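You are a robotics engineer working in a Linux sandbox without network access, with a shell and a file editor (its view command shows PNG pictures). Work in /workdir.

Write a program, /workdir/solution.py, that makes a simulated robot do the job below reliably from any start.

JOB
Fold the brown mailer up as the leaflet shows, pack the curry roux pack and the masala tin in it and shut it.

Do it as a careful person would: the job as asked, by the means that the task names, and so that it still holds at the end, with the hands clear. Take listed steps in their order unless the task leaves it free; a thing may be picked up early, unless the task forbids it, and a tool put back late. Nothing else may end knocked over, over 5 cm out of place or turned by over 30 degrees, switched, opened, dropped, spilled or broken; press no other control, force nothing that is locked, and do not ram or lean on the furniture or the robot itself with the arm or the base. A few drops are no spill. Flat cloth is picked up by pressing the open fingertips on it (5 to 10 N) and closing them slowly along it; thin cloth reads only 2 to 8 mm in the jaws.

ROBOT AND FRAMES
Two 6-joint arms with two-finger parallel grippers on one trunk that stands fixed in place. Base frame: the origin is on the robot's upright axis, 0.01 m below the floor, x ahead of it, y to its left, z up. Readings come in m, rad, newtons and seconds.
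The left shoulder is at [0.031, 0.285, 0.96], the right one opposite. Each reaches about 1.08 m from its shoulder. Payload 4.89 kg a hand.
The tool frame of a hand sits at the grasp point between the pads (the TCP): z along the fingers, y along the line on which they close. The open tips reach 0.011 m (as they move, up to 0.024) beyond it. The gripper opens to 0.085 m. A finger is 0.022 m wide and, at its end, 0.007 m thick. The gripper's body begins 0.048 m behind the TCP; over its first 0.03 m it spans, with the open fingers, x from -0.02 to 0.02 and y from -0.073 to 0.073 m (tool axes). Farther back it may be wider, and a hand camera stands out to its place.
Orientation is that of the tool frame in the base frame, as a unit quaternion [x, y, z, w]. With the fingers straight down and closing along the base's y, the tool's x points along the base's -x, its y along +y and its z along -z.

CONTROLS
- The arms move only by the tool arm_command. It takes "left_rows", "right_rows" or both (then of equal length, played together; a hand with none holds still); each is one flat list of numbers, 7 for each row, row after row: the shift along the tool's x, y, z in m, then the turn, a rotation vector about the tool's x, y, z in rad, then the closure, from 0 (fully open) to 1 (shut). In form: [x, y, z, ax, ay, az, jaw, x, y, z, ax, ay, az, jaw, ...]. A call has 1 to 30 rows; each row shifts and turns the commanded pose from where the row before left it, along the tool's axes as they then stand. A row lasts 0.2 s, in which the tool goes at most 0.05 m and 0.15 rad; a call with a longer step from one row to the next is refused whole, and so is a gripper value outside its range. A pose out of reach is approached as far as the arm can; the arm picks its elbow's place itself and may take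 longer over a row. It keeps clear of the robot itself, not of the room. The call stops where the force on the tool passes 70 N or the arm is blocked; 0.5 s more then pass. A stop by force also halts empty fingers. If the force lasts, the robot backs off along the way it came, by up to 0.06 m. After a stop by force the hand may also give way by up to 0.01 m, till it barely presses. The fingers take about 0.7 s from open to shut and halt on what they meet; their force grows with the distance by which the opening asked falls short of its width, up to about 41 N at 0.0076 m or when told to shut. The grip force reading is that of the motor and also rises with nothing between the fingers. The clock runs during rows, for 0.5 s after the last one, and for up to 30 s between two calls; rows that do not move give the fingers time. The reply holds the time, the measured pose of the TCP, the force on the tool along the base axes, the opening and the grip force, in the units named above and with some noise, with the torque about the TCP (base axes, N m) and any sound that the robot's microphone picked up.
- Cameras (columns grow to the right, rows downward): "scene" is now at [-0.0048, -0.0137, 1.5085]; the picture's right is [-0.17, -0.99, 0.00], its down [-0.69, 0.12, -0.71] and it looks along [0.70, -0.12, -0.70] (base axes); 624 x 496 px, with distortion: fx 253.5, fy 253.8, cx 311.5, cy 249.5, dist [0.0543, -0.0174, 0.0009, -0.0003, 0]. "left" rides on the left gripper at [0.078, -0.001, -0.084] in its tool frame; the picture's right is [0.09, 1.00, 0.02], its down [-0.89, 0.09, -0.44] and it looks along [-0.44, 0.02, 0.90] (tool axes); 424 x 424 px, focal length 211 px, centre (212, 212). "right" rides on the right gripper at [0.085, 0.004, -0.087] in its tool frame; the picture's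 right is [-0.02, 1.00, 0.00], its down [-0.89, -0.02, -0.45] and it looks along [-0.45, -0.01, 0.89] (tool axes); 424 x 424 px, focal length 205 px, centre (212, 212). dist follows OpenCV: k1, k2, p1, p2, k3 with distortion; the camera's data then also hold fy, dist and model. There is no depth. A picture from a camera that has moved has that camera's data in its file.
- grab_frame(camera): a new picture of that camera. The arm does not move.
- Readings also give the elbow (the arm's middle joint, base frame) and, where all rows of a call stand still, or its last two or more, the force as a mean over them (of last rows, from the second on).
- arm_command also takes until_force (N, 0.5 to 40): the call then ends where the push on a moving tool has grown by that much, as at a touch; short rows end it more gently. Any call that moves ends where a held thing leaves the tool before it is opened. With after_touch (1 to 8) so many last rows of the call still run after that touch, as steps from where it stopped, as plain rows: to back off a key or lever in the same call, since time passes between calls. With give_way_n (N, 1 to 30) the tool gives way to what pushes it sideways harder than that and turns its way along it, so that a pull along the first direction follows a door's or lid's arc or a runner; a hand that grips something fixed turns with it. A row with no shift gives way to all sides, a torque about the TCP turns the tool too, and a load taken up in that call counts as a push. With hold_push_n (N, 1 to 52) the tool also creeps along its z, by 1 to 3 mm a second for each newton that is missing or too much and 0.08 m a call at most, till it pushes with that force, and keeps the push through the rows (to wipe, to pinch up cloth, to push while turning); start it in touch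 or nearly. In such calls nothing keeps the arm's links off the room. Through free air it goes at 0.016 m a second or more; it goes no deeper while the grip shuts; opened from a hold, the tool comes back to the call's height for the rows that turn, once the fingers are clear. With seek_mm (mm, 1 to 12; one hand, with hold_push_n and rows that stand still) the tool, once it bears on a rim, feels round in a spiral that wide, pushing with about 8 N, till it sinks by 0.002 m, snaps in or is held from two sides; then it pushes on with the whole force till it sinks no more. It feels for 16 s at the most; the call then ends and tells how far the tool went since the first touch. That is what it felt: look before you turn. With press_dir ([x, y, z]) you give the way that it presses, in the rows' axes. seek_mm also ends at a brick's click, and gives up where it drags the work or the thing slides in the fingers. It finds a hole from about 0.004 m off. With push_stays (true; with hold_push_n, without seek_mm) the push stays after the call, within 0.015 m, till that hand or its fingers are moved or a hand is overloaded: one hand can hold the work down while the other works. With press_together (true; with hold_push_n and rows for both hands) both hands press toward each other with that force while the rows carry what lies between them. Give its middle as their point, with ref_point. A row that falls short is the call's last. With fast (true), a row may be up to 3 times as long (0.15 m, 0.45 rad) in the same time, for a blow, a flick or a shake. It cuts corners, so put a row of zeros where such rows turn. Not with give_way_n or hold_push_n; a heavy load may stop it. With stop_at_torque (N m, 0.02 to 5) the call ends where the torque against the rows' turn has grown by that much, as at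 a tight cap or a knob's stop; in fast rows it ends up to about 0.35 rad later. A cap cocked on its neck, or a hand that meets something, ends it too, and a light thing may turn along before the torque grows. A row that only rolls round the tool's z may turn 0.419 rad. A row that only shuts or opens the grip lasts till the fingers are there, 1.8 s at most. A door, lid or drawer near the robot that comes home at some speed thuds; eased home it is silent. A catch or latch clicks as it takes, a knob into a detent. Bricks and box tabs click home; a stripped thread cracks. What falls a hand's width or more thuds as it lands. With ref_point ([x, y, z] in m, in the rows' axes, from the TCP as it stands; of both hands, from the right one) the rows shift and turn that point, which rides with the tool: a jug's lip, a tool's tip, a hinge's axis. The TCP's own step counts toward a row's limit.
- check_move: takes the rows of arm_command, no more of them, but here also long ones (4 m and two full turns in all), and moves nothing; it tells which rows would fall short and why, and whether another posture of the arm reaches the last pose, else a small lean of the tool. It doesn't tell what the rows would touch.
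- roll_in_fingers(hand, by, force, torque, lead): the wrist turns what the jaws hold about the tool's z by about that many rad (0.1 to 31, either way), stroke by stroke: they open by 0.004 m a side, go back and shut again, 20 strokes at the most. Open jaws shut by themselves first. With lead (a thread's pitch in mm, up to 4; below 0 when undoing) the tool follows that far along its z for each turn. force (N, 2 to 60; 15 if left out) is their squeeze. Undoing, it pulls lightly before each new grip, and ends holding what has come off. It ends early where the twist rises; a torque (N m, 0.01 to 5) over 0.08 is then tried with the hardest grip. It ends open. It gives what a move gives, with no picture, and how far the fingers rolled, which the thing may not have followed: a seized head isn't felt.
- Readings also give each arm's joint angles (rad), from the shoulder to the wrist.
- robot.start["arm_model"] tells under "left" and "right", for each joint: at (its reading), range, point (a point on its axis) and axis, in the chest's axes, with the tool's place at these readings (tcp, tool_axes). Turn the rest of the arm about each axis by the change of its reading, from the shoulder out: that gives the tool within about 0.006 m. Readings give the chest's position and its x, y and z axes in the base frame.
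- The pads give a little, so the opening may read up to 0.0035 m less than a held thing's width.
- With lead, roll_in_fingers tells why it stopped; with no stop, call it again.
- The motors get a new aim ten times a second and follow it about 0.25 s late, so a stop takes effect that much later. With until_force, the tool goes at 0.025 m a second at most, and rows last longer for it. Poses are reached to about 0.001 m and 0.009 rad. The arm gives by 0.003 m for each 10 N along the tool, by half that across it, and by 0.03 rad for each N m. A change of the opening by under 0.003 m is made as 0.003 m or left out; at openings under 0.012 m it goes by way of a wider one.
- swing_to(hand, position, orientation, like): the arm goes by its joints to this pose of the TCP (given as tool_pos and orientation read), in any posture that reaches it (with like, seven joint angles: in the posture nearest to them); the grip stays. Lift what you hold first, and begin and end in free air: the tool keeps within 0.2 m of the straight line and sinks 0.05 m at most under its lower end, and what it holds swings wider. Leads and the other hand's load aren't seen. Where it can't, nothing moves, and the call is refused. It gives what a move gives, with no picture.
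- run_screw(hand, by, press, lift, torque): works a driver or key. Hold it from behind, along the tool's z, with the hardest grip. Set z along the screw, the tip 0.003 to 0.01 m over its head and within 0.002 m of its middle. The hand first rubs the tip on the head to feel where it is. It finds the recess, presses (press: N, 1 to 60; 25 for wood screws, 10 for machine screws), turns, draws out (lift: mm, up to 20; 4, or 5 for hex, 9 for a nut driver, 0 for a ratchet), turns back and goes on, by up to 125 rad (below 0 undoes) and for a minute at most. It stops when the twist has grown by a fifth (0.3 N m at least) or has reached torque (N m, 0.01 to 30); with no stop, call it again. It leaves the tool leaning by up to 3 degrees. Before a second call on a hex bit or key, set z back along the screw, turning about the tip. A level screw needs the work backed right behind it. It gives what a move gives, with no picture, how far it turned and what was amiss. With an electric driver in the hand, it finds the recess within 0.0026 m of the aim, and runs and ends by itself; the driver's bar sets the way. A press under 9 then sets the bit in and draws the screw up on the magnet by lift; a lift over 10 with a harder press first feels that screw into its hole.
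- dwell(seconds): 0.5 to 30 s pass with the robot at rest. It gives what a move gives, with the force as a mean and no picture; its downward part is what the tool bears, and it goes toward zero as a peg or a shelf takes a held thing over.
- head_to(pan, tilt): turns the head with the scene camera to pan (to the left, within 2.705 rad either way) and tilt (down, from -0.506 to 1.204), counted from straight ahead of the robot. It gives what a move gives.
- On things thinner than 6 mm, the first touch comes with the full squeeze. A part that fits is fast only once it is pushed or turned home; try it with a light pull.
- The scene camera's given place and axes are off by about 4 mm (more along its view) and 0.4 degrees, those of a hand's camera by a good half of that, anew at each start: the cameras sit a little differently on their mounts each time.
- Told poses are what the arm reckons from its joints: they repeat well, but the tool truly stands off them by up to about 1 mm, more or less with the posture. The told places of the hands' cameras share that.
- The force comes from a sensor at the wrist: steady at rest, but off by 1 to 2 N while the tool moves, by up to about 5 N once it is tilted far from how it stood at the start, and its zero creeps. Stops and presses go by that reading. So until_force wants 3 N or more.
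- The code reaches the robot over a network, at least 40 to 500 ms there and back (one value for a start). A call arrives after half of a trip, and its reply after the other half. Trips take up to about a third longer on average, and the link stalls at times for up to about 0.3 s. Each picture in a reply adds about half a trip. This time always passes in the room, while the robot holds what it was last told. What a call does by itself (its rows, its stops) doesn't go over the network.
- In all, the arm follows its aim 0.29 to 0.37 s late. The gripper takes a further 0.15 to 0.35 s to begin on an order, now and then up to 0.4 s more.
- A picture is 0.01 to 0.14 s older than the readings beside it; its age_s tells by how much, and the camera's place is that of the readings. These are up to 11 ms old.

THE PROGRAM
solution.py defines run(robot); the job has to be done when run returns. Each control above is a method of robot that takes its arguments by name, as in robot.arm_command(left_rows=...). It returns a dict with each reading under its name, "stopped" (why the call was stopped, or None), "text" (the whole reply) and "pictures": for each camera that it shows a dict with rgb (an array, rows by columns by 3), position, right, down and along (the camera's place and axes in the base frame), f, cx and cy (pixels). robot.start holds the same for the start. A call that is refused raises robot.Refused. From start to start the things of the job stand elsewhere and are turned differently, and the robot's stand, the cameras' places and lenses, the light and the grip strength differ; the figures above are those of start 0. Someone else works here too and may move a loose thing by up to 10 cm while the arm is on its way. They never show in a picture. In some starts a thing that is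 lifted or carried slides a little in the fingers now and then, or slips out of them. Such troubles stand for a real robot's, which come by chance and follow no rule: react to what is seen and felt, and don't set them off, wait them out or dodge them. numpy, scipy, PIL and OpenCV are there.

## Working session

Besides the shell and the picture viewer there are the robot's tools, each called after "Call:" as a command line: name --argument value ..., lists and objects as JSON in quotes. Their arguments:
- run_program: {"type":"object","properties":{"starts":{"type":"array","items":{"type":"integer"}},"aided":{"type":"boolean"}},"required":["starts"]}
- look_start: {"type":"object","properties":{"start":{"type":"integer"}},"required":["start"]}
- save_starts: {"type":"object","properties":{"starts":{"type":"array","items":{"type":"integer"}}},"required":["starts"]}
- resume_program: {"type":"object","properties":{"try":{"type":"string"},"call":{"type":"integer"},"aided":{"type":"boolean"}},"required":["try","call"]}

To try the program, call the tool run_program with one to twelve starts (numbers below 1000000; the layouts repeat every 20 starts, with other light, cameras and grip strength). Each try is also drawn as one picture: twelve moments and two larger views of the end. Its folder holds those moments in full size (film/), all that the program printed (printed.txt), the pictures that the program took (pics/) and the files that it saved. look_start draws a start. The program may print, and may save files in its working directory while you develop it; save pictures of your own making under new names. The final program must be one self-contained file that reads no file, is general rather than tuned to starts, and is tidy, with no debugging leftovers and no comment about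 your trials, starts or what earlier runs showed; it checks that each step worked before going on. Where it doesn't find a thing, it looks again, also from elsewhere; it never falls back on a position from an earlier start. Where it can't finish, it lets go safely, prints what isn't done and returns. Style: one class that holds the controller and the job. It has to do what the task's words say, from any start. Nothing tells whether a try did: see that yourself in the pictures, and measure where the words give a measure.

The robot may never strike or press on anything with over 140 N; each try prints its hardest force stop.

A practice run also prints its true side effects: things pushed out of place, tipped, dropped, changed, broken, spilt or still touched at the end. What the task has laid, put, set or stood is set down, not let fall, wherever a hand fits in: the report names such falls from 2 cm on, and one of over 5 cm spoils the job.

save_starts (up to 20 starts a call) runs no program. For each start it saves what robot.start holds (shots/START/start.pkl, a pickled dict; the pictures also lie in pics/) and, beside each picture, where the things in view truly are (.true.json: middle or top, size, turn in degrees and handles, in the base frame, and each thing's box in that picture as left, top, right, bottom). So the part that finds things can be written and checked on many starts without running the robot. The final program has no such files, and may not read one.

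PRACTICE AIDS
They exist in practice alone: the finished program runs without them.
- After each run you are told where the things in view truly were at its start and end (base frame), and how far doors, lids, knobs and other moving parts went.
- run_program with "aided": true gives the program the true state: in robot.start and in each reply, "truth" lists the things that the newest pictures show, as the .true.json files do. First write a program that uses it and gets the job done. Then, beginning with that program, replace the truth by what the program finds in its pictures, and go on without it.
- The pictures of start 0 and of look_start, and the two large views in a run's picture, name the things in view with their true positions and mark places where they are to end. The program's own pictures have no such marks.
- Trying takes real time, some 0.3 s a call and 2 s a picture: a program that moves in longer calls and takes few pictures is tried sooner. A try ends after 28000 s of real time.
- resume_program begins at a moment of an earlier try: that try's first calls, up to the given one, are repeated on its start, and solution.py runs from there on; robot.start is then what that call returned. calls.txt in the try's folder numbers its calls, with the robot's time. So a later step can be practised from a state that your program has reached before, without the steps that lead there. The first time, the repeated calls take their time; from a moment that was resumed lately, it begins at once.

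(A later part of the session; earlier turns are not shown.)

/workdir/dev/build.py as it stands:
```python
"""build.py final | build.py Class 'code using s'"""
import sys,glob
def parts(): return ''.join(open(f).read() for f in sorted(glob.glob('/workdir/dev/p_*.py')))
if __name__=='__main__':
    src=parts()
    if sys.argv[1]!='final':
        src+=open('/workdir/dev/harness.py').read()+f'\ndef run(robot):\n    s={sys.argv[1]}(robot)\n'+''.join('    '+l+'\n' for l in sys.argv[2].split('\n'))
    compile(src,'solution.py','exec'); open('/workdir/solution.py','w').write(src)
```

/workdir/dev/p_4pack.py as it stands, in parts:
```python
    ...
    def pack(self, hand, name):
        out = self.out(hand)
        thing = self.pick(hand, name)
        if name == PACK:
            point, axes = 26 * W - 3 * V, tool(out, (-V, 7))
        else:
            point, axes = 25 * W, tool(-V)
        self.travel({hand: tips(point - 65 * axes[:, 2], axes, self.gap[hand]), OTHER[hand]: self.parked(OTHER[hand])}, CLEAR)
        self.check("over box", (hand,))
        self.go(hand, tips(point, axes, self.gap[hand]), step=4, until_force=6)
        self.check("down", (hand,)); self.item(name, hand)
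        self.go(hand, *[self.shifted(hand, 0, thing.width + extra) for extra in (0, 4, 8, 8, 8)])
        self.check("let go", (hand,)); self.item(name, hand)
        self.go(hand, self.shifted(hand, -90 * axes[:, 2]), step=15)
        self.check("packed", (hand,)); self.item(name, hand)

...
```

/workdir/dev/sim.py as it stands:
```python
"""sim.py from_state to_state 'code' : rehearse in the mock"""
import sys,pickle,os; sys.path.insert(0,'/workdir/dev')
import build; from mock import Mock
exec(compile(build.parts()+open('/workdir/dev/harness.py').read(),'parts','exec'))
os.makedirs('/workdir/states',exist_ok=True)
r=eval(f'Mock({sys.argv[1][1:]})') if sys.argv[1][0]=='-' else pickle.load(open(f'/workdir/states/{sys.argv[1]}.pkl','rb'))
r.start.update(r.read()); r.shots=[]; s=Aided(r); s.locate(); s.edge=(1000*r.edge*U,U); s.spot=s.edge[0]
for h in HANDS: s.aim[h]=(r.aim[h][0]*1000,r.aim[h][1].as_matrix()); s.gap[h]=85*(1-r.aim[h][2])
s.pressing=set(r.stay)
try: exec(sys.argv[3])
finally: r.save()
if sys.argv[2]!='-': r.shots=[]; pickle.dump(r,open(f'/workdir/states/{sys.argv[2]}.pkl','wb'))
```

View /workdir/pics/m.png

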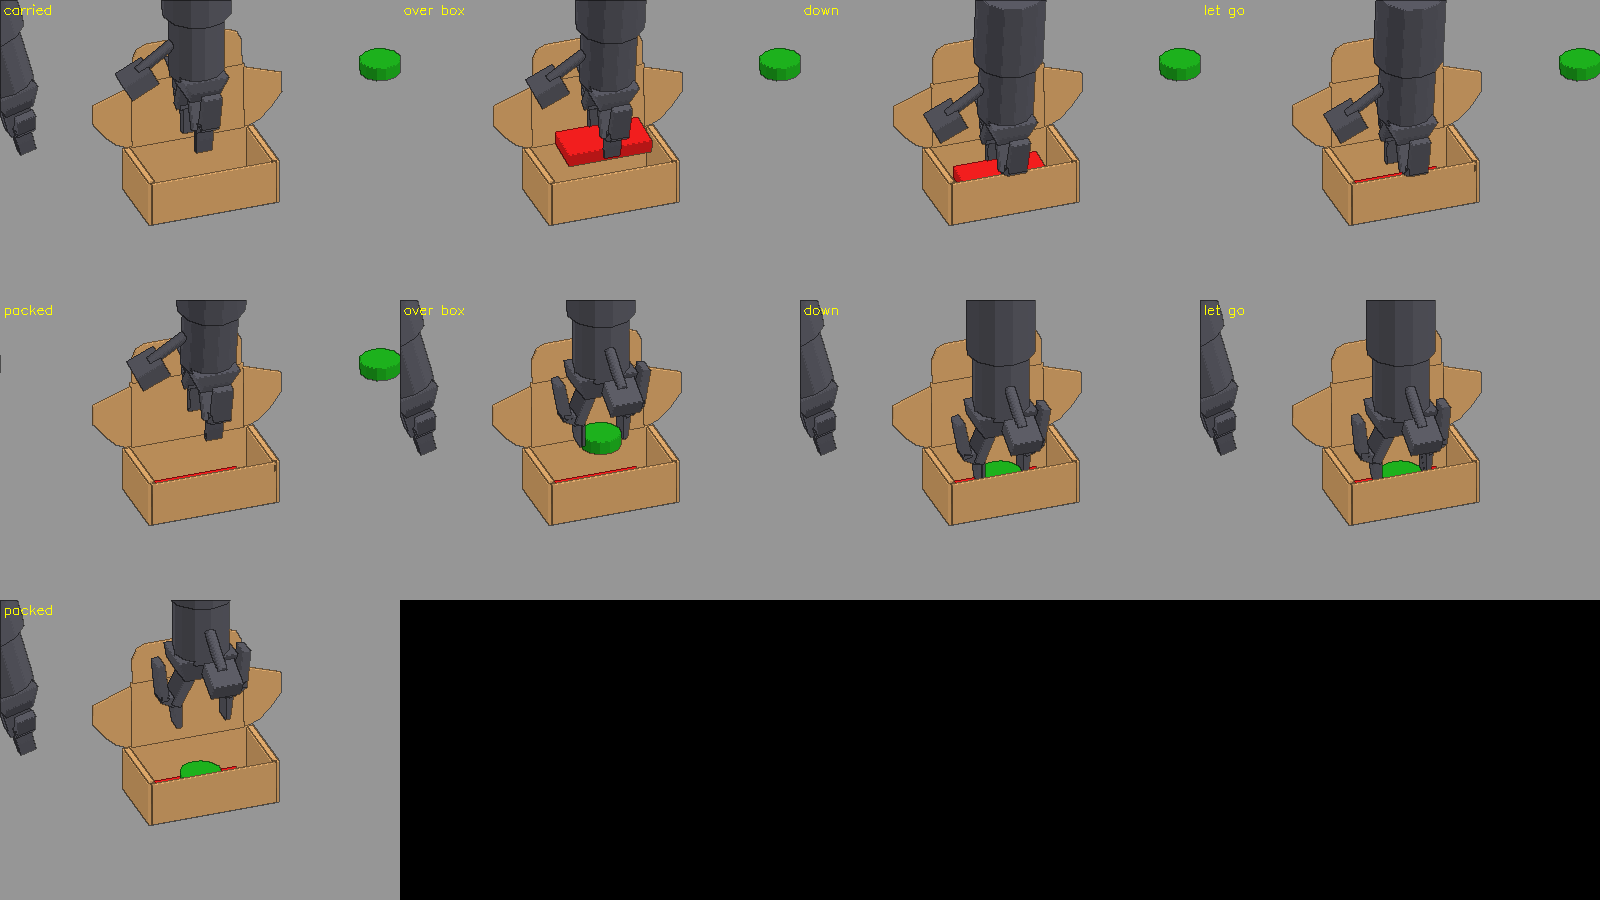

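```bash
cd /workdir && sed -i 's/point, axes = 26 \* W - 3 \* V, tool(out, (-V, 7))/point, axes = 12 * W - 6 * V, tool(out, (-V, 3))/' dev/p_4pack.py && python3 dev/sim.py e f 's.az=160; s.fold_wing("left"); s.fold_wing("right"); s.hold_rim("left"); s.az=-110; s.el=10; s.crease_tuck("right"); s.crease_lid("right"); s.tuck_in("right")' | grep -v astray | sed 's/[lr]inner|[lr][BF]ear:[0-9]* //g; s/pack|base:1//'
```

```text
[197.3] wing over: F=90 B=86 lfe=90 rfe=90 lbe=90 rbe=90 LO=90 LT=88 LI=92 RO=90 RT=88 RI=92 lid=32 lw=10 tuck=-7 | [10.1  1.6  1.5] yaw -3 tilt 0 Fl [-27.5   1.   16.5] Fr [20.9  0.6  8.8] gaps 0.0 3.8
        l-follower|llid wing:22 l-link|llid wing:15 l-pad|llid wing:22 l-pad|lid:9 linner|Bwall:3 linner|base-1-1:4 linner|base-11:4 lwall top|Bwall:5 lwall top|Fwall:3 lwall top|llid wing:44 pack|base:2 r+face|Fwall:41 r+pad|Fwall:7 r-face|Fwall:40 r-pad|Fwall:9 rbody|tuck flap:6 rinner|Bwall:1 rwall top|Bwall:4 rwall top|Fwall:5 rwall top|rlid wing:1 tin|pack:1 {'arms': 215}
[212.9] wing over: B=83 lid=37 lw=6 rw=7 | [-8.4  1.   1.5] yaw 2 tilt 0 Fl [-18.7  -0.9   8.8] Fr [24.3 -1.5 16.3] gaps 3.4 0.0
        l+face|Fwall:41 l+pad|Fwall:8 l-face|Fwall:42 l-follower|llid wing:20 l-link|llid wing:10 l-pad|Fwall:7 l-pad|llid wing:9 l-pad|lid:17 lbody|tuck flap:11 linner tab|base:2 linner tab|table:12 linner|Bwall:3 lwall top|Bwall:4 lwall top|lBear:3 lwall top|llid wing:8 pack|base:3 r+face|Fwall:41 r+link|rlid wing:22 r+pad|Fwall:9 r+pad|lid:15 r+pad|rlid wing:26 r-face|Fwall:40 r-pad|Fwall:10 rbody|tuck flap:7 rinner tab|table:4 rinner|Bwall:2 rinner|base1-1:7 rinner|base11:7 rwall top|Bwall:3 rwall top|rBear:3 rwall top|rlid wing:55 tin|pack:1 {'arms': 215}
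[229.1] tuck over: lid=19 lw=5 rw=5 tuck=93 | [-1.6 14.3  1.5] yaw -1 tilt 0 Fl [ 3.1 -1.1 34.3] Fr [-9.4  0.4 -7.9] gaps 0.0 3.0
        l+coupler|llid wing:3 l+face|Fwall:40 l+pad|Fwall:8 l+pad|lwall top:11 l-face|Fwall:41 l-pad|Fwall:8 l-pad|lwall top:30 lbody|tuck flap:13 linner tab|table:6 linner|Bwall:1 louter|lBear:0 lwall top|Bwall:2 lwall top|lBear:4 lwall top|llid wing:6 pack|base:3 r+face|tuck flap:44 r+link|rlid wing:21 r+pad|lid:23 r+pad|rlid wing:10 r+pad|tuck flap:10 r-face|tuck flap:43 r-pad|tuck flap:15 rinner|Bwall:1 rwall top|Bwall:2 rwall top|rBear:4 rwall top|rlid wing:7 tin|pack:1 {'arms': 174, 'right LOW': -34}
[231.6] tuck rest: tuck=53 | [-1.5 14.2  2. ] yaw -1 tilt 0 Fl [ 1.7 -0.9 34.1] Fr [0. 0. 0.] gaps 0.0 30.0
        l+coupler|llid wing:2 l+pad|lwall top:13 l-pad|lwall top:18 lwall top|lBear:2  r+face|tuck flap:42 r+pad|tuck flap:9 r-face|tuck flap:33 r-pad|tuck flap:15 rwall top|rBear:2 {'right LOW': -34, 'arms': 175}
[239.8] lid over: B=81 LT=83 LI=97 RT=86 RI=94 lid=86 lw=-19 rw=-14 | [  2.4 -21.6   1.5] yaw -28 tilt 0 Fl [-6.1 -3.3 29.8] Fr [-6.2  3.7 23.1] gaps 0.0 0.0
        l+coupler|llid wing:24 l+pad|llid wing:14 l+pad|lwall top:13 l-pad|lwall top:37 louter|lFear:6 lwall top|lBear:49 lwall top|llid wing:10 pack|base:2 r+pad|lid:28 router|rBear:3 router|rFear:0 rwall top|rBear:84 rwall top|rlid wing:36 tin|pack:1 {'arms': 169}
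[241.2] lid rest: RT=83 RI=97 lid=64 lw=8 rw=5 | [  2.4 -21.6   1.5] yaw -28 tilt 0 Fl [-6.8  0.  30. ] Fr [0. 0. 0.] gaps 0.0 0.0
        l+follower|llid wing:1 l+pad|llid wing:14 l-pad|lwall top:37 lwall top|lBear:55 lwall top|llid wing:12  r+pad|lid:23 router|rFear:0 rwall top|rBear:90 rwall top|rlid wing:35 {'arms': 169}
[245.3] tuck 50 58: lw=7 | [  2.4 -21.6   1.5] yaw -28 tilt 0 Fl [-6.9 -0.1 29.8] Fr [-0.4  0.   0.5] gaps 0.0 0.0
        l+follower|llid wing:3 l-pad|lwall top:29 lwall top|lBear:32  r-pad|tuck flap:1 rwall top|rBear:25 {'arms': 179}
[246.9] tuck 60 72: RT=85 RI=95 lid=78 lw=-2 rw=0 | [  3.2 -20.6   1.5] yaw -27 tilt 0 Fl [-5.  -0.3 29.7] Fr [-4.3 -2.8  6.6] gaps 0.0 0.0
        l+follower|llid wing:3 l+pad|llid wing:2 l-pad|lwall top:31 louter|llid wing:1 lwall top|lBear:38 lwall top|llid wing:6  r+pad|tuck flap:8 r-pad|tuck flap:4 router|rlid wing:0 rwall top|rBear:33 rwall top|rlid wing:10 tin|pack:0 {'arms': 175}
[247.6] tuck 58 90: lid=79 lw=-5 rw=-2 | [  4.5 -16.7   1.5] yaw -25 tilt 0 Fl [-3.7  0.1 29.5] Fr [ 1.9 -8.6  9.2] gaps 0.0 0.5
        l+pad|llid wing:6 l-pad|lwall top:31 lwall top|lBear:33 lwall top|llid wing:4  r+pad|tuck flap:11 rwall top|rBear:39 rwall top|rlid wing:13 {'arms': 172}
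[248.4] tuck 52 102: LT=84 LI=96 lid=77 lw=2 rw=2 | [  5.1 -14.7   1.5] yaw -24 tilt 0 Fl [-2.7  0.5 29.6] Fr [-0.1 -5.3  4.5] gaps 0.0 0.3
        l+pad|llid wing:8 l-pad|lwall top:28 lwall top|lBear:37 lwall top|llid wing:7  r+pad|tuck flap:9 rwall top|rBear:39 rwall top|rlid wing:10 tin|pack:0 {'arms': 169}
[249.0] tuck 52 113: lid=78 lw=-2 rw=0 | [  5.5 -12.7   1.5] yaw -23 tilt 0 Fl [-2.7  0.8 29.4] Fr [ 1.4 -8.4  8. ] gaps 0.0 0.5
        l+pad|llid wing:8 l-pad|lwall top:28 louter|lBear:2 lwall top|lBear:31 lwall top|llid wing:4 pack|base:2 r+pad|lid:10 r+pad|tuck flap:1 rwall top|rBear:34 rwall top|rlid wing:9 tin|pack:1 {'arms': 167}
[250.5] tuck 64 113: LT=83 LI=97 RT=87 RI=92 lid=87 lw=-29 rw=-16 | [  5.5 -12.7   1.5] yaw -23 tilt 0 Fl [-3.1 -1.6 28.9] Fr [-3.8 -5.2 21.8] gaps 0.0 0.0
        l+pad|llid wing:16 l-pad|lwall top:39 lwall top|lBear:21  r+pad|lid:23 router|rBear:4 router|rFear:1 rwall top|rBear:88 rwall top|rlid wing:41 {'arms': 165}
[251.3] tuck 70 106: RT=88 RI=91 lid=91 lw=-38 rw=-24 tuck=41 | [  5.5 -12.7   1.5] yaw -23 tilt 0 Fl [-3.6 -2.6 28.7] Fr [-5.2  3.3 28.8] gaps 0.0 0.0
        l+follower|llid wing:2 l+pad|llid wing:21 l-pad|lwall top:42 louter|lBear:1 lwall top|lBear:19  r+pad|lid:28 router|rBear:3 router|rFear:0 rwall top|rBear:131 rwall top|rlid wing:51 tuck flap|Fwall:2 {'arms': 165}
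[252.4] tuck left: LT=88 LI=92 lid=87 lw=-16 rw=-15 tuck=58 | [  7.5 -11.8   1.5] yaw -23 tilt 0 Fl [-4.7 -1.3 26.1] Fr [-4.6 -3.2 21.8] gaps 0.0 0.0
        l+follower|llid wing:0 l+pad|llid wing:35 l-pad|lwall top:42 louter|lBear:8 louter|lFear:0 lwall top|lBear:90 lwall top|llid wing:49  r+pad|lid:24 r+pad|tuck flap:21 r-pad|lid:14 r-pad|tuck flap:18 router|rBear:4 router|rFear:1 rwall top|rBear:130 rwall top|rlid wing:53 tin|pack:0 tuck flap|Fwall:13 {'arms': 168}
[259.4] pressed: LT=89 LI=91 RT=89 RI=90 lid=90 lw=-20 rw=-19 tuck=49 | [  8.5 -18.4   1.5] yaw -27 tilt 0 Fl [-3.5 -0.6 26.2] Fr [-2.7  4.5 15.7] gaps 0.0 0.0
        l+follower|llid wing:4 l+pad|llid wing:12 l-pad|lwall top:31 louter|lBear:10 louter|lFear:0 louter|llid wing:1 lwall top|lBear:94 lwall top|llid wing:43 pack|base:2 r+pad|lid:26 router|rBear:7 router|rFear:0 router|rlid wing:1 rwall top|rBear:119 rwall top|rlid wing:51 tin|pack:0 tuck flap|Fwall:2 {'arms': 168}
[262.4] shut: LT=85 LI=95 RT=85 RI=95 lid=56 lw=6 rw=5 tuck=53 | [  8.8 -23.1   1.5] yaw -29 tilt 0 Fl [-1.6  0.5 23. ] Fr [0. 0. 0.] gaps 0.0 0.0
        l-pad|louter:22 l-pad|lwall top:26 louter|llid wing:1 lwall top|lBear:80 lwall top|llid wing:29  r+pad|lid:10 router|rFear:0 rwall top|rBear:77 rwall top|rlid wing:27 {'arms': 170}
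```

View /workdir/pics/m.png

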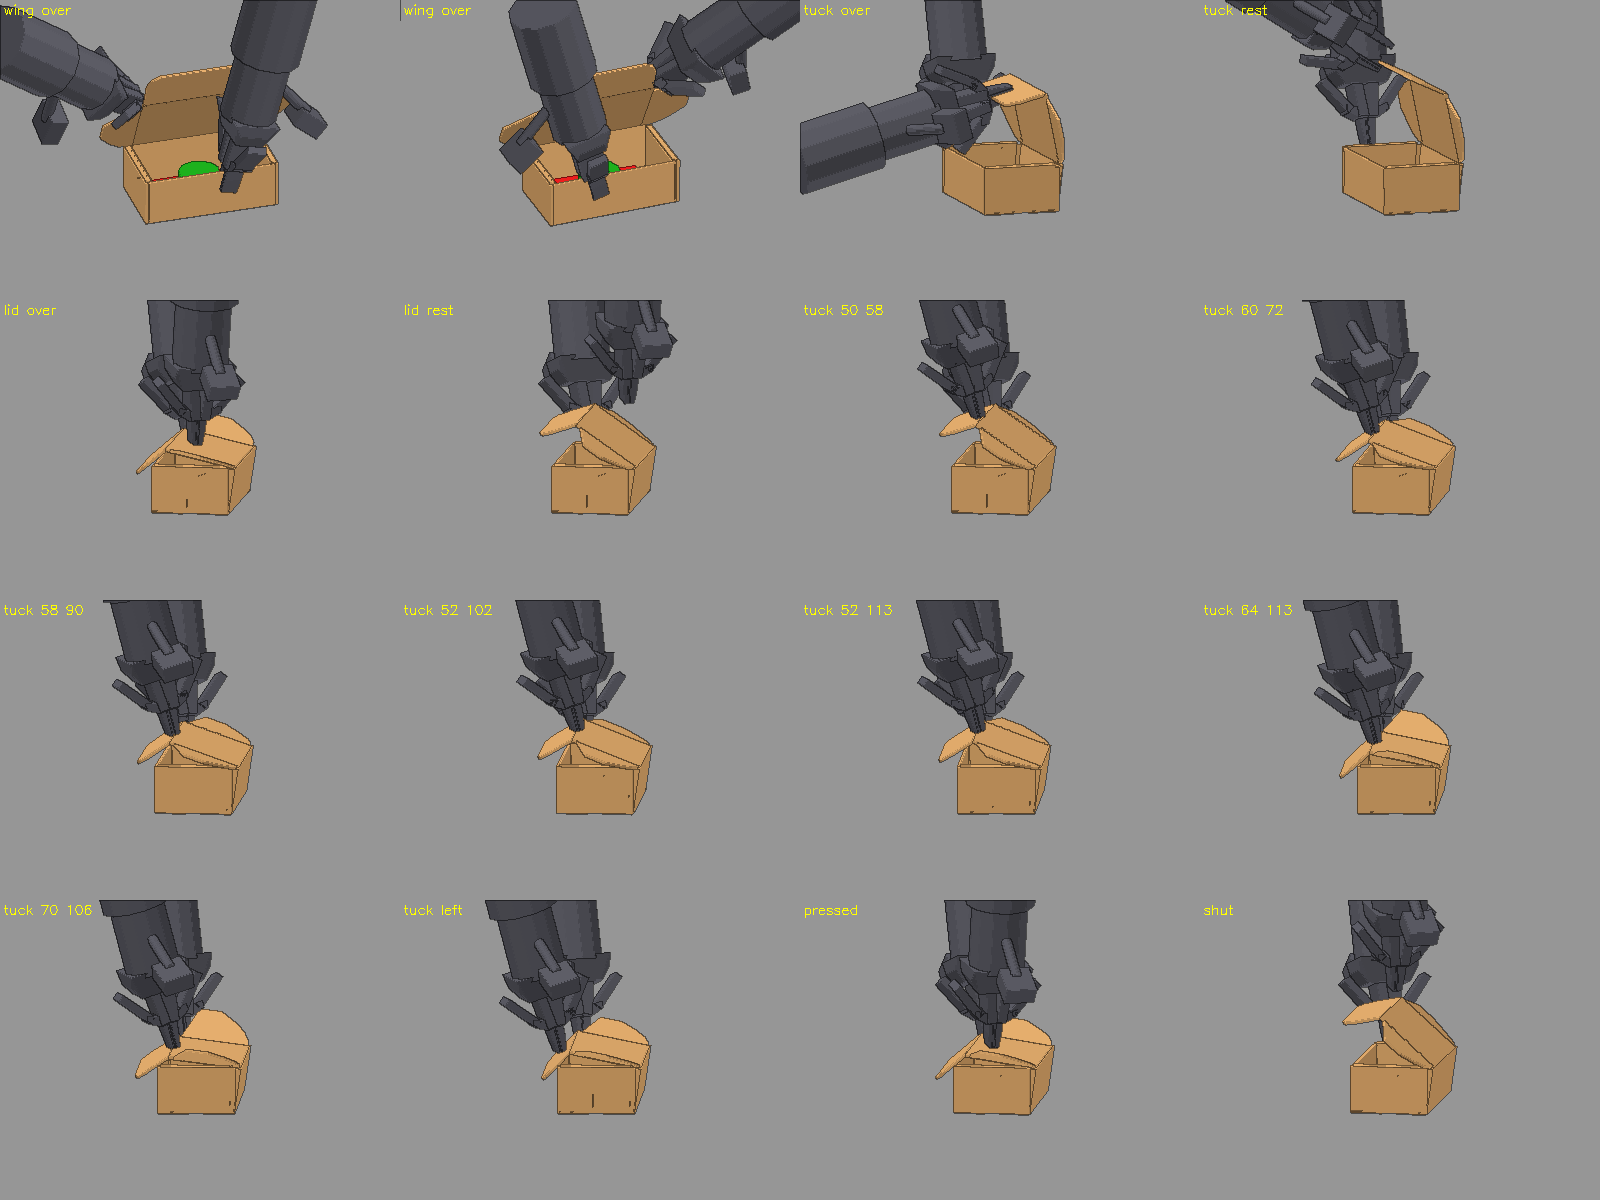

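```bash
cd /workdir && cat dev/p_0head.py dev/p_1ctl.py
```

```text
"""Fold a roll-end mailer, pack a roux pack and a tin in it, and shut it.

Lengths are in mm and angles in degrees.  Work is planned in the mailer's
frame: U along its length, V toward its lid, W up, origin on the table under the
middle of its floor.
"""
from collections import namedtuple

import cv2
import numpy as np
from scipy.spatial.transform import Rotation

U, V, W = np.eye(3)
HANDS = ("left", "right")
SIDE = {"left": 1, "right": -1}
SHOULDER = {hand: 60 * U + 420 * SIDE[hand] * V for hand in HANDS}
OTHER = {"left": "right", "right": "left"}

CARD = 3.0
WALL_V, EAR_U, SIDE_U, WING_U = 51.6, 89.9, 93.2, 82.0
HEIGHT, RIM, INNER, LID, TUCK = 63.0, 6.8, 61.5, 99.6, 57.0
MIDDLE = 40 * V
LID_HINGE = WALL_V * V + (HEIGHT + CARD / 2) * W
REACH, CLEAR, BITE = 920.0, 270.0, 9.0
PACK, TIN = "curry roux pack", "masala tin"

Thing = namedtuple("Thing", "top along width")


class Trouble(Exception):
    """A step did not come out as it should."""


def sin(angle):
    return np.sin(np.radians(angle))


def cos(angle):
    return np.cos(np.radians(angle))


def vec(*values):
    return np.array(values, float)


def unit(v):
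    return np.asarray(v, float) / np.linalg.norm(v)


def heading(v):
    return np.degrees(np.arctan2(v[1], v[0]))


def wrap(angle, period=360):
    return (angle + period / 2) % period - period / 2


def turn(axis, angle):
    return Rotation.from_rotvec(unit(axis) * np.radians(angle)).as_matrix()


def tool(camera, *leans):
    """Fingers down with the camera toward `camera`, then each (way, angle) leans the wrist that way."""
    x = unit(camera)
    axes = np.c_[x, np.cross(-W, x), -W]
    for way, angle in leans:
        axes = turn(np.cross(W, way), angle) @ axes
    return axes


def stretch(hand, points):
    """How far out, seen from above, points of the base frame are for this arm."""
    return np.linalg.norm((points - SHOULDER[hand])[..., :2], axis=-1)


def reach(gap):
    """How far the fingertips stand beyond the TCP at this opening."""
    return np.sqrt(57.5 ** 2 - (gap / 2 - 5.5) ** 2) - 33.5


def tips(point, axes, gap=0.0, at=(0, 0)):
    """The waypoint that puts the place `at` (tool x, y) of the fingertips' end on `point`."""
    return point - axes @ vec(*at, reach(gap)), axes, gap


def against(point, normal, axes, gap=0.0):
    """The waypoint at which the fingertips just meet the face that has this point and normal."""
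    half = np.abs(normal @ axes)[:2] @ (11, gap / 2 + 6)
    return tips(point + half * normal, axes, gap)


def swung(hinge, flat, up, angle, radius):
    """Point and normal of a flap's outer face, folded by `angle` from `flat` toward `up`."""
    normal = flat * sin(angle) - up * cos(angle)
    return hinge + radius * (flat * cos(angle) + up * sin(angle)) + CARD / 2 * normal, normal


class Packer:
    """The controller of both arms and the job."""

    def __init__(self, robot):
        self.robot = robot
        self.state = robot.start
        self.origin, self.axes = np.zeros(3), np.eye(3)
        self.gap = {hand: min(85.0, self.opening(hand)) for hand in HANDS}
        self.aim = {hand: self.measured(hand) for hand in HANDS}
        self.heard = ""
        self.pressing = set()
        self.flat = True
        self.holder, self.across = None, 45

    # ------------------------------------------------------------------ arms

    def measured(self, hand):
        """The TCP's position and axes in the base frame."""
        return (1000 * np.array(self.state[hand + "_tool_pos"]),
                Rotation.from_quat(self.state[hand + "_orientation"]).as_matrix())

    def local(self, point, axes):
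        return (point - self.origin) @ self.axes, self.axes.T @ axes

    def place(self, hand):
        return self.local(*self.measured(hand))[0]

    def aimed(self, hand):
        """The hand's last waypoint: position, axes and opening."""
        return (*self.local(*self.aim[hand]), self.gap[hand])

    def force(self, hand):
        return np.array(self.state[hand + "_contact_force"]) @ self.axes

    def opening(self, hand):
        return 1000 * self.state[hand + "_opening"]

    def move(self, paths, step=40.0, **options):
        """Take hands through waypoints (position, axes, opening); False if the robot stopped early."""
        tracks = {hand: [self.aimed(hand)] for hand in paths}
        for k in range(max(map(len, paths.values()))):
            legs = {}
            for hand, path in paths.items():
                (p0, r0, g0), (p1, r1, g1) = tracks[hand][-1], path[min(k, len(path) - 1)]
                legs[hand] = p0, r0, g0, p1 - p0, Rotation.from_matrix(r0.T @ r1).as_rotvec(), g1 - g0
            count = 1 + int(max(max(np.linalg.norm(leg[3]) / step, np.linalg.norm(leg[4]) / 0.145)
                                for leg in legs.values()))
            for hand, (p0, r0, g0, shift, swing, widen) in legs.items():
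                tracks[hand] += [(p0 + t * shift, r0 @ Rotation.from_rotvec(t * swing).as_matrix(), g0 + t * widen)
                                 for t in np.arange(1, count + 1) / count]
        for first in range(0, len(tracks[hand]) - 1, 30):
            parts = {hand: track[first:first + 31] for hand, track in tracks.items()}
            rows = {hand + "_rows": [float(x) for (p0, r0, _), (p1, r1, gap) in zip(part, part[1:])
                                     for x in (*(p1 - p0) @ r0 / 1000, *Rotation.from_matrix(r0.T @ r1).as_rotvec(),
                                               np.clip(1 - gap / 85, 0, 1))]
                    for hand, part in parts.items()}
            self.state = self.robot.arm_command(**rows, **options)
            self.heard += self.state["text"]
            short = self.state["stopped"] or "out of reach" in self.state["text"]
            for hand, part in parts.items():
                point, axes, self.gap[hand] = part[-1]
                self.aim[hand] = self.origin + self.axes @ point, self.axes @ axes
                if short or "hold_push_n" in options:
                    self.aim[hand] = self.measured(hand)
            if short:
                return False
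        return True

    def go(self, hand, *path, **options):
        return self.move({hand: path}, **options)

    def shifted(self, hand, shift, gap=None):
        point, axes, now = self.aimed(hand)
        return point + shift, axes, now if gap is None else gap

    def feel(self, hand):
        """The force on a hand at rest."""
        self.go(hand, *[self.aimed(hand)] * 3)
        return self.force(hand)

    def press(self, hand, newtons):
        """Bear down on what lies just under the fingertips, and keep that up."""
        down = (-self.aim[hand][1][2]).tolist()
        self.go(hand, *[self.aimed(hand)] * 9, hold_push_n=newtons, push_stays=True, press_dir=down)
        self.pressing.add(hand)

    def wait(self, seconds):
        self.state = self.robot.dwell(seconds=seconds)
        self.heard += self.state["text"]

    def travel(self, goals, height=120.0):
        """Take hands through free air to waypoints: up to a clear height, across, and down."""
        bearing = self.pressing & set(goals)
        if bearing:
            self.move({hand: [self.shifted(hand, 30 * W)] * 2 for hand in bearing}, step=12)
            self.aim.update({hand: self.measured(hand) for hand in bearing})
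            self.pressing -= bearing
        paths = {}
        for hand, (point, axes, gap) in goals.items():
            rise, drop = max(0.0, height - self.aimed(hand)[0][2]), max(0.0, height - point[2])
            start = self.shifted(hand, rise * W)
            first, last = (wrap(heading(self.axes @ r[:, 0]) - 180 + 20 * SIDE[hand]) for r in (start[1], axes))
            halfway = (start[0] + point + drop * W) / 2, turn(W, (last - first) / 2) @ start[1], gap
            paths[hand] = [start, halfway, (point + drop * W, axes, gap),
                           (point + min(drop, 10) * W, axes, gap), goals[hand], goals[hand]]
        self.move(paths)
        self.aim.update({hand: self.measured(hand) for hand in goals})
        astray = {hand: [goal] for hand, goal in goals.items() if np.linalg.norm(self.place(hand) - goal[0]) > 1}
        if astray:
            self.note("astray", {hand: self.place(hand) - goals[hand][0] for hand in astray})
            self.move(astray)
```

```bash
cd /workdir && cat dev/p_3fold.py
```

```text
    # --------------------------------------------------------------- folding

    def inset(self, points):
        """How far points of the base frame lie behind the table's near edge."""
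        return (points - self.edge[0]) @ self.edge[1]

    def out(self, hand):
        """The way along the mailer's length toward this hand's side."""
        return U * SIDE[hand] * np.sign(self.axes[1, 0])

    def pin(self, hand, point, lean=15):
        """Shut fingertips just over this point of the base frame."""
        out = SIDE[hand] * V
        back = np.interp(stretch(hand, point), (REACH - 20, REACH + 50), (0, 20))
        point, axes = self.local(point + 4 * W, tool(out, (out, lean), (-U, back)))
        return against(point, W, axes)

    def parked(self, hand):
        return self.pin(hand, self.spot * (1, 1, 0) + 280 * SIDE[hand] * V + (self.origin[2] + 160) * W)

    def shove(self, shift):
        """Slide the flat blank under a fingertip without turning it."""
        start = self.origin + self.axes @ MIDDLE + CARD * W - 30 * U
        hand = "left" if start[1] > 0 else "right"
        shift = shift * min(1, 130 / np.linalg.norm(shift))
        self.travel({hand: self.pin(hand, start), OTHER[hand]: self.parked(OTHER[hand])})
        self.press(hand, 15)
        self.go(hand, self.shifted(hand, 1.15 * shift @ self.axes), step=14, hold_push_n=15, push_stays=True)
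        self.note("shove", hand, shift, self.force(hand))
        self.travel({hand: self.shifted(hand, 130 * W)})
        self.origin = self.origin + shift
        self.check("shoved")

    def spin(self, angle):
        """Pin the flat blank's middle with one hand and push it round by an edge with the other, for one stroke."""
        middle, sense = self.origin + self.axes @ MIDDLE, np.sign(angle)
        angles = np.linspace(0, angle + 4 * sense, 3 + int(abs(angle) / 4))
        strokes = []
        for spot in vec((195, -72, 0), (-195, 72, 0), (103, 232, 0), (145, 132, 0)) * (sense, 1, 1):
            track = np.array([middle + turn(W, a) @ self.axes @ (spot - MIDDLE) for a in angles])
            inset = self.inset(track)
            snags = (np.minimum.accumulate(inset) < 10) & (np.gradient(inset) > 0) & (inset > -30)
            for hand in HANDS:
                count = np.cumprod(~snags & (stretch(hand, track) < REACH - 20)
                                   & (SIDE[hand] * (track - middle)[:, 1] > 50)).sum()
                strokes.append((count, hand, track[:count]))
        count, hand, track = max(strokes, key=lambda stroke: stroke[0])
        if count < 3:
            raise Trouble("the blank cannot be turned")
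        self.note("spin", hand, self.local(track[0], np.eye(3))[0], angles[count - 1] - 4 * sense)
        self.travel({hand: self.pin(hand, track[0], 0), OTHER[hand]: self.pin(OTHER[hand], middle + CARD * W, 20)})
        self.press(OTHER[hand], 8)
        self.go(hand, self.shifted(hand, -12 * W), step=1, until_force=3)
        self.note("touch", self.place(hand), self.force(hand))
        self.go(hand, *[self.shifted(hand, (point - track[0]) @ self.axes - 2.5 * W) for point in track], step=6)
        self.note("end", self.place(hand), self.force(hand), self.force(OTHER[hand]))
        self.travel({hand: self.shifted(hand, 130 * W) for hand in HANDS})
        self.axes = turn(W, angles[count - 1] - 4 * sense) @ self.axes
        self.origin = middle - self.axes @ MIDDLE
        self.check("spun")

    def drag(self, hand, pivot, shift, angle):
        """Slide the held mailer so that its point `pivot` moves by `shift`, turning it about that point."""
        point, axes, gap = self.aimed(hand)
        start = self.origin + self.axes @ pivot
        frames = [(start + t * shift - turned @ pivot, turned)
                  for t in np.linspace(0, 1, 3 + int(abs(angle) / 6)) for turned in [turn(W, t * angle) @ self.axes]]
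        self.go(hand, *[(*self.local(origin + turned @ point, turned @ axes), gap) for origin, turned in frames], step=15)
        self.origin, self.axes = frames[-1]

    def carry(self, shift, angle, pivot=MIDDLE):
        """Take the mailer by its standing front wall and slide it round."""
        axes = tool(max(U, -U, key=lambda way: -(turn(W, angle / 2) @ self.axes @ way)[0]))
        spot = vec(-25, -WALL_V, 38)
        self.travel({"right": tips(spot - 5 * V, axes, 50), "left": self.parked("left")})
        self.go("right", *[tips(spot, axes)] * 3)
        self.drag("right", pivot, shift, angle)
        self.go("right", self.shifted("right", 0, 50), self.shifted("right", 80 * W, 50))
        self.check("carried")

    def bring(self, way, inset, slack):
        """Turn the blank until `way` points at the robot, with its floor's middle this far behind the table's edge."""
        for _ in range(14):
            angle = wrap(180 - heading(self.axes @ way))
            shift = (self.spot + (inset - self.inset(self.spot) - MIDDLE @ way) * U - self.origin - self.axes @ MIDDLE) * (1, 1, 0)
            if abs(angle) < slack and abs(shift[0]) < slack + 4 and abs(shift[1]) < 40:
                return
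            if not self.flat:
                self.carry(shift, angle)
            elif np.linalg.norm(shift) > 40 or abs(angle) < slack:
                self.shove(shift)
            else:
                self.spin(angle)
            self.locate()
        raise Trouble("the blank would not slide into place")

    def hold_pose(self, hand, across, along=0.0, lean=25, near=V):
        """Shut fingertips just over the card, `across` toward the hand's own side and `along` toward the robot."""
        out = SIDE[hand] * np.cross(near, W)
        return against(across * out + along * near + (CARD + 3) * W, W, tool(out, (out, lean)))

    def under(self, near, length, angle):
        """The left fingertips beneath a wall that points at the robot and is folded up by `angle`."""
        left = np.cross(near, W)
        across = 45 if length < HEIGHT else np.interp(angle, (90, 130), (10, -45))
        hinge = WALL_V * near + across * left + CARD / 2 * W
        axes = tool(near, (near, np.interp(angle, (60, 150), (38, 0))), (left, np.interp(angle, (50, 90), (0, 20))))
        if angle < 52:
            return tips(swung(hinge, near, W, angle, length - 2)[0] + 20 * axes[:, 2], axes, at=(-11, 0))
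        radius = min(length - 11, np.interp(angle, (90, 128, 158), (196, 56, 44)))
        return against(*swung(hinge, near, W, angle, radius), axes)

    def lift_flap(self, near, length, angle, along):
        """Hold the floor down and fold the wall that hangs over the table's edge up from below."""
        start = self.under(near, length, -2)
        self.travel({"right": self.hold_pose("right", 0, along, near=near), "left": (start[0] + 35 * near, *start[1:])})
        self.press("right", 30)
        self.go("left", (start[0] + 8 * near, *start[1:]))
        self.sweep(near, length, -2, angle)

    def sweep(self, near, length, first, last):
        self.go("left", *[self.under(near, length, a) for a in np.linspace(first, last, 2 + abs(last - first) // 5)])

    def raise_front(self):
        self.bring(-V, 55, 9)
        self.lift_flap(-V, HEIGHT - 1, 158, -40)
        self.flat = False
        self.wait(15)
        self.check("front over", ("left",))
        self.sweep(-V, HEIGHT - 1, 158, 70)
        self.go("left", self.shifted("left", -15 * V))
        self.check("front rest", ("left",))

    def raise_back(self):
        length = HEIGHT + LID + TUCK
        self.bring(V, 125, 4)
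        self.lift_flap(V, length, 90, -8)
        self.sweep(V, length, 90, 25)
        self.travel({"right": self.hold_pose("right", 145, 10, 42)}, height=50)
        self.press("right", 30)
        self.sweep(V, length, 25, 158)
        self.wait(15)
        self.check("back over")
        self.sweep(V, length, 158, 70)
        self.go("left", self.shifted("left", 200 * U + 30 * W))

    def front_grip(self, hand, tilt=0.0, gap=0.0, up=0.0):
        """The fingers astride the front wall, with the box tipped back by `tilt`."""
        out, pivot, swing = self.out(hand), WALL_V * V, turn(U, -tilt)
        point = pivot + swing @ (self.across * out - 2 * WALL_V * V + (36 + up) * W)
        return (*tips(point, swing @ tool(out, (out, 15)))[:2], gap)

    def hold_front(self, hand, across=45):
        """Hand the box over to this hand, which holds it by its front wall."""
        other = OTHER[hand]
        out = self.out(other)
        self.let_go()
        self.across = across
        self.travel({hand: self.front_grip(hand, gap=55, up=60), other: (190 * out - 30 * V + 120 * W, tool(out, (out, 35)), 0)})
        self.locate()
        self.go(hand, *[self.front_grip(hand, gap=gap) for gap in (55, 25, 0, 0)], self.front_grip(hand, up=-3))
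        self.holder = hand

    def let_go(self):
        if self.holder:
            self.go(self.holder, *[self.front_grip(self.holder, gap=gap, up=up) for gap, up in ((0, 0), (40, 0), (40, 70))])
            self.holder = None

    def fold_ear(self, hand, end):
        """Push an ear round by its lower corner, so that its wall does not tip in instead."""
        out = self.out(hand)

        def behind(angle):
            height, radius, lean = (np.interp(angle, (0, 45, 90, 170), values) for values in
                                    ((13, 16, 20, 22), (35, 38, 35, 38), (10, 2, -6, -17)))
            hinge = EAR_U * out + end * (WALL_V + height / 20) * V + height * W
            return against(*swung(hinge, out, -end * V, angle, radius), tool(out - end * V, (out, 38), (end * V, lean)))

        start = behind(-50)
        self.travel({hand: (start[0] + 60 * out, *start[1:])}, height=70)
        self.go(hand, *map(behind, np.linspace(-50, 168, 28)))
        self.wait(10)
        self.check("ear over", (hand,))
        self.go(hand, *map(behind, np.linspace(168, 60, 9)))
        self.go(hand, self.shifted(hand, 50 * out))

    def fold_ears(self, hand):
        self.hold_front(OTHER[hand])
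        for end in (1, -1):
            self.fold_ear(hand, end)

    def beneath(self, hand, angle):
        """The fingertips under the free end of a side's panels, which stand up by `angle`."""
        out = self.out(hand)
        axes = tool(out, (out, 33))
        edge = swung(SIDE_U * out - 25 * V + CARD / 2 * W, out, W, angle, HEIGHT + RIM + INNER - 1)[0]
        return tips(edge + 21 * axes[:, 2] + np.interp(angle, (14, 25), (6, 0)) * out, axes, at=(-11, 0))

    def lift_side(self, hand):
        """Tip the box back so that a finger gets under the side's panels, and crease their foot."""
        holder, out = OTHER[hand], self.out(hand)
        if self.holder != holder:
            self.hold_front(holder)
        self.drag(holder, 0 * V, 0 * V, wrap(heading(SHOULDER[holder] - self.origin) + 45 * SIDE[holder] - heading(self.axes @ V)))
        point, axes, _ = self.beneath(hand, 14)
        self.travel({hand: (point + 35 * out - 7 * V, axes, 0)}, height=70)
        self.go(holder, *[self.front_grip(holder, a) for a in np.linspace(0, 22, 7)])
        self.go(hand, (point - 7 * V, axes, 0), step=8)
        self.move({hand: [self.beneath(hand, a) for a in np.linspace(14, 20, 8)],
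                   holder: [self.front_grip(holder, a) for a in np.linspace(22, 0, 7)] + [self.front_grip(holder, up=-4)]})
        self.go(hand, *[self.beneath(hand, a) for a in (*range(20, 80, 5), *range(80, 24, -11))])
        self.go(hand, self.shifted(hand, 30 * out))

    def square_back(self, hand):
        """Nudge the back wall upright, so that its ears' corners clear the side's rim."""
        out = self.out(hand)
        self.go(hand, *[against(*swung(across * out + WALL_V * V, V, W, angle, 150), tool(out, (out, 25), (V, 25)))
                        for angle, across in ((90, 240), (60, 200), (60, 40), (75, 40), (88, 40), (97, 40), (97, 40),
                                              (80, 40), (70, 40), (70, 200), (90, 240))], step=25)

    def roll_side(self, hand):
        """Hold a side wall up by its top corner, swing the inner wall down, and press its tab into the slot."""
        other, out = OTHER[hand], self.out(hand)
        top = SIDE_U * out + 2 * V + (HEIGHT + CARD / 2) * W

        def finger(point, lean=38):
            return tips(point, tool(out, (out, lean), (-V, 13)), at=(-11, 0))

        def outer(angle, radius):
            return finger(swung(top - HEIGHT * W, out, W, angle, radius)[0])

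        def over(angle, radius):
            return finger(swung(top, W, -out, angle, radius)[0] + 1.5 * W, min(38, 90 - angle))

        def inward(lean):
            return tool(-out, (-out, lean), (-V, 10))

        def inside(angle):
            radius, lean = (np.interp(angle, (120, 155), values) for values in ((44, 50), (20, 29)))
            return against(*swung(top - RIM * out * sin(min(angle, 90)), W, -out, angle, radius), inward(lean))

        def home(beyond, depth):
            return against(top - (RIM + CARD / 2 - beyond) * out - depth * W, -out, inward(29))

        point, axes, _ = self.beneath(hand, 25)
        self.go(hand, (point + 30 * out, axes, 0), *[self.beneath(hand, a) for a in range(25, 71, 5)])
        self.go(hand, *[over(a, 45) for a in range(-10, 81, 10)], step=10)
        self.go(hand, over(50, 45), outer(60, 100), outer(35, 75), outer(38, 60), step=20)
        self.go(hand, *[outer(a, 57) for a in range(42, 88, 9)], outer(87, 72), step=6)
        self.go(hand, over(35, 15), over(50, 14), over(60, 13), step=3)
        self.press(hand, 18)
        self.check("outer up", (hand,))
        self.let_go()
        self.travel({other: inside(35)}, height=130)
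        self.go(other, *map(inside, range(40, 156, 5)))
        self.go(other, home(-6, 39), home(4, 34), home(9, 34), step=2)
        self.check("home", (other,))
        self.move({hand: [over(a, 13) for a in (68, 76, 84)], other: [home(9, depth) for depth in (36, 39, 42)]}, step=2)
        self.check("rim level", (hand,))
        self.press(hand, 28)
        self.check("rim pressed", (hand,))
        self.go(other, home(-4, 42), home(-25, 30), home(-35, -40), step=15)
        self.travel({hand: self.shifted(hand, 60 * W + 40 * out)}, height=0)
        self.check("side done", (other,))
```

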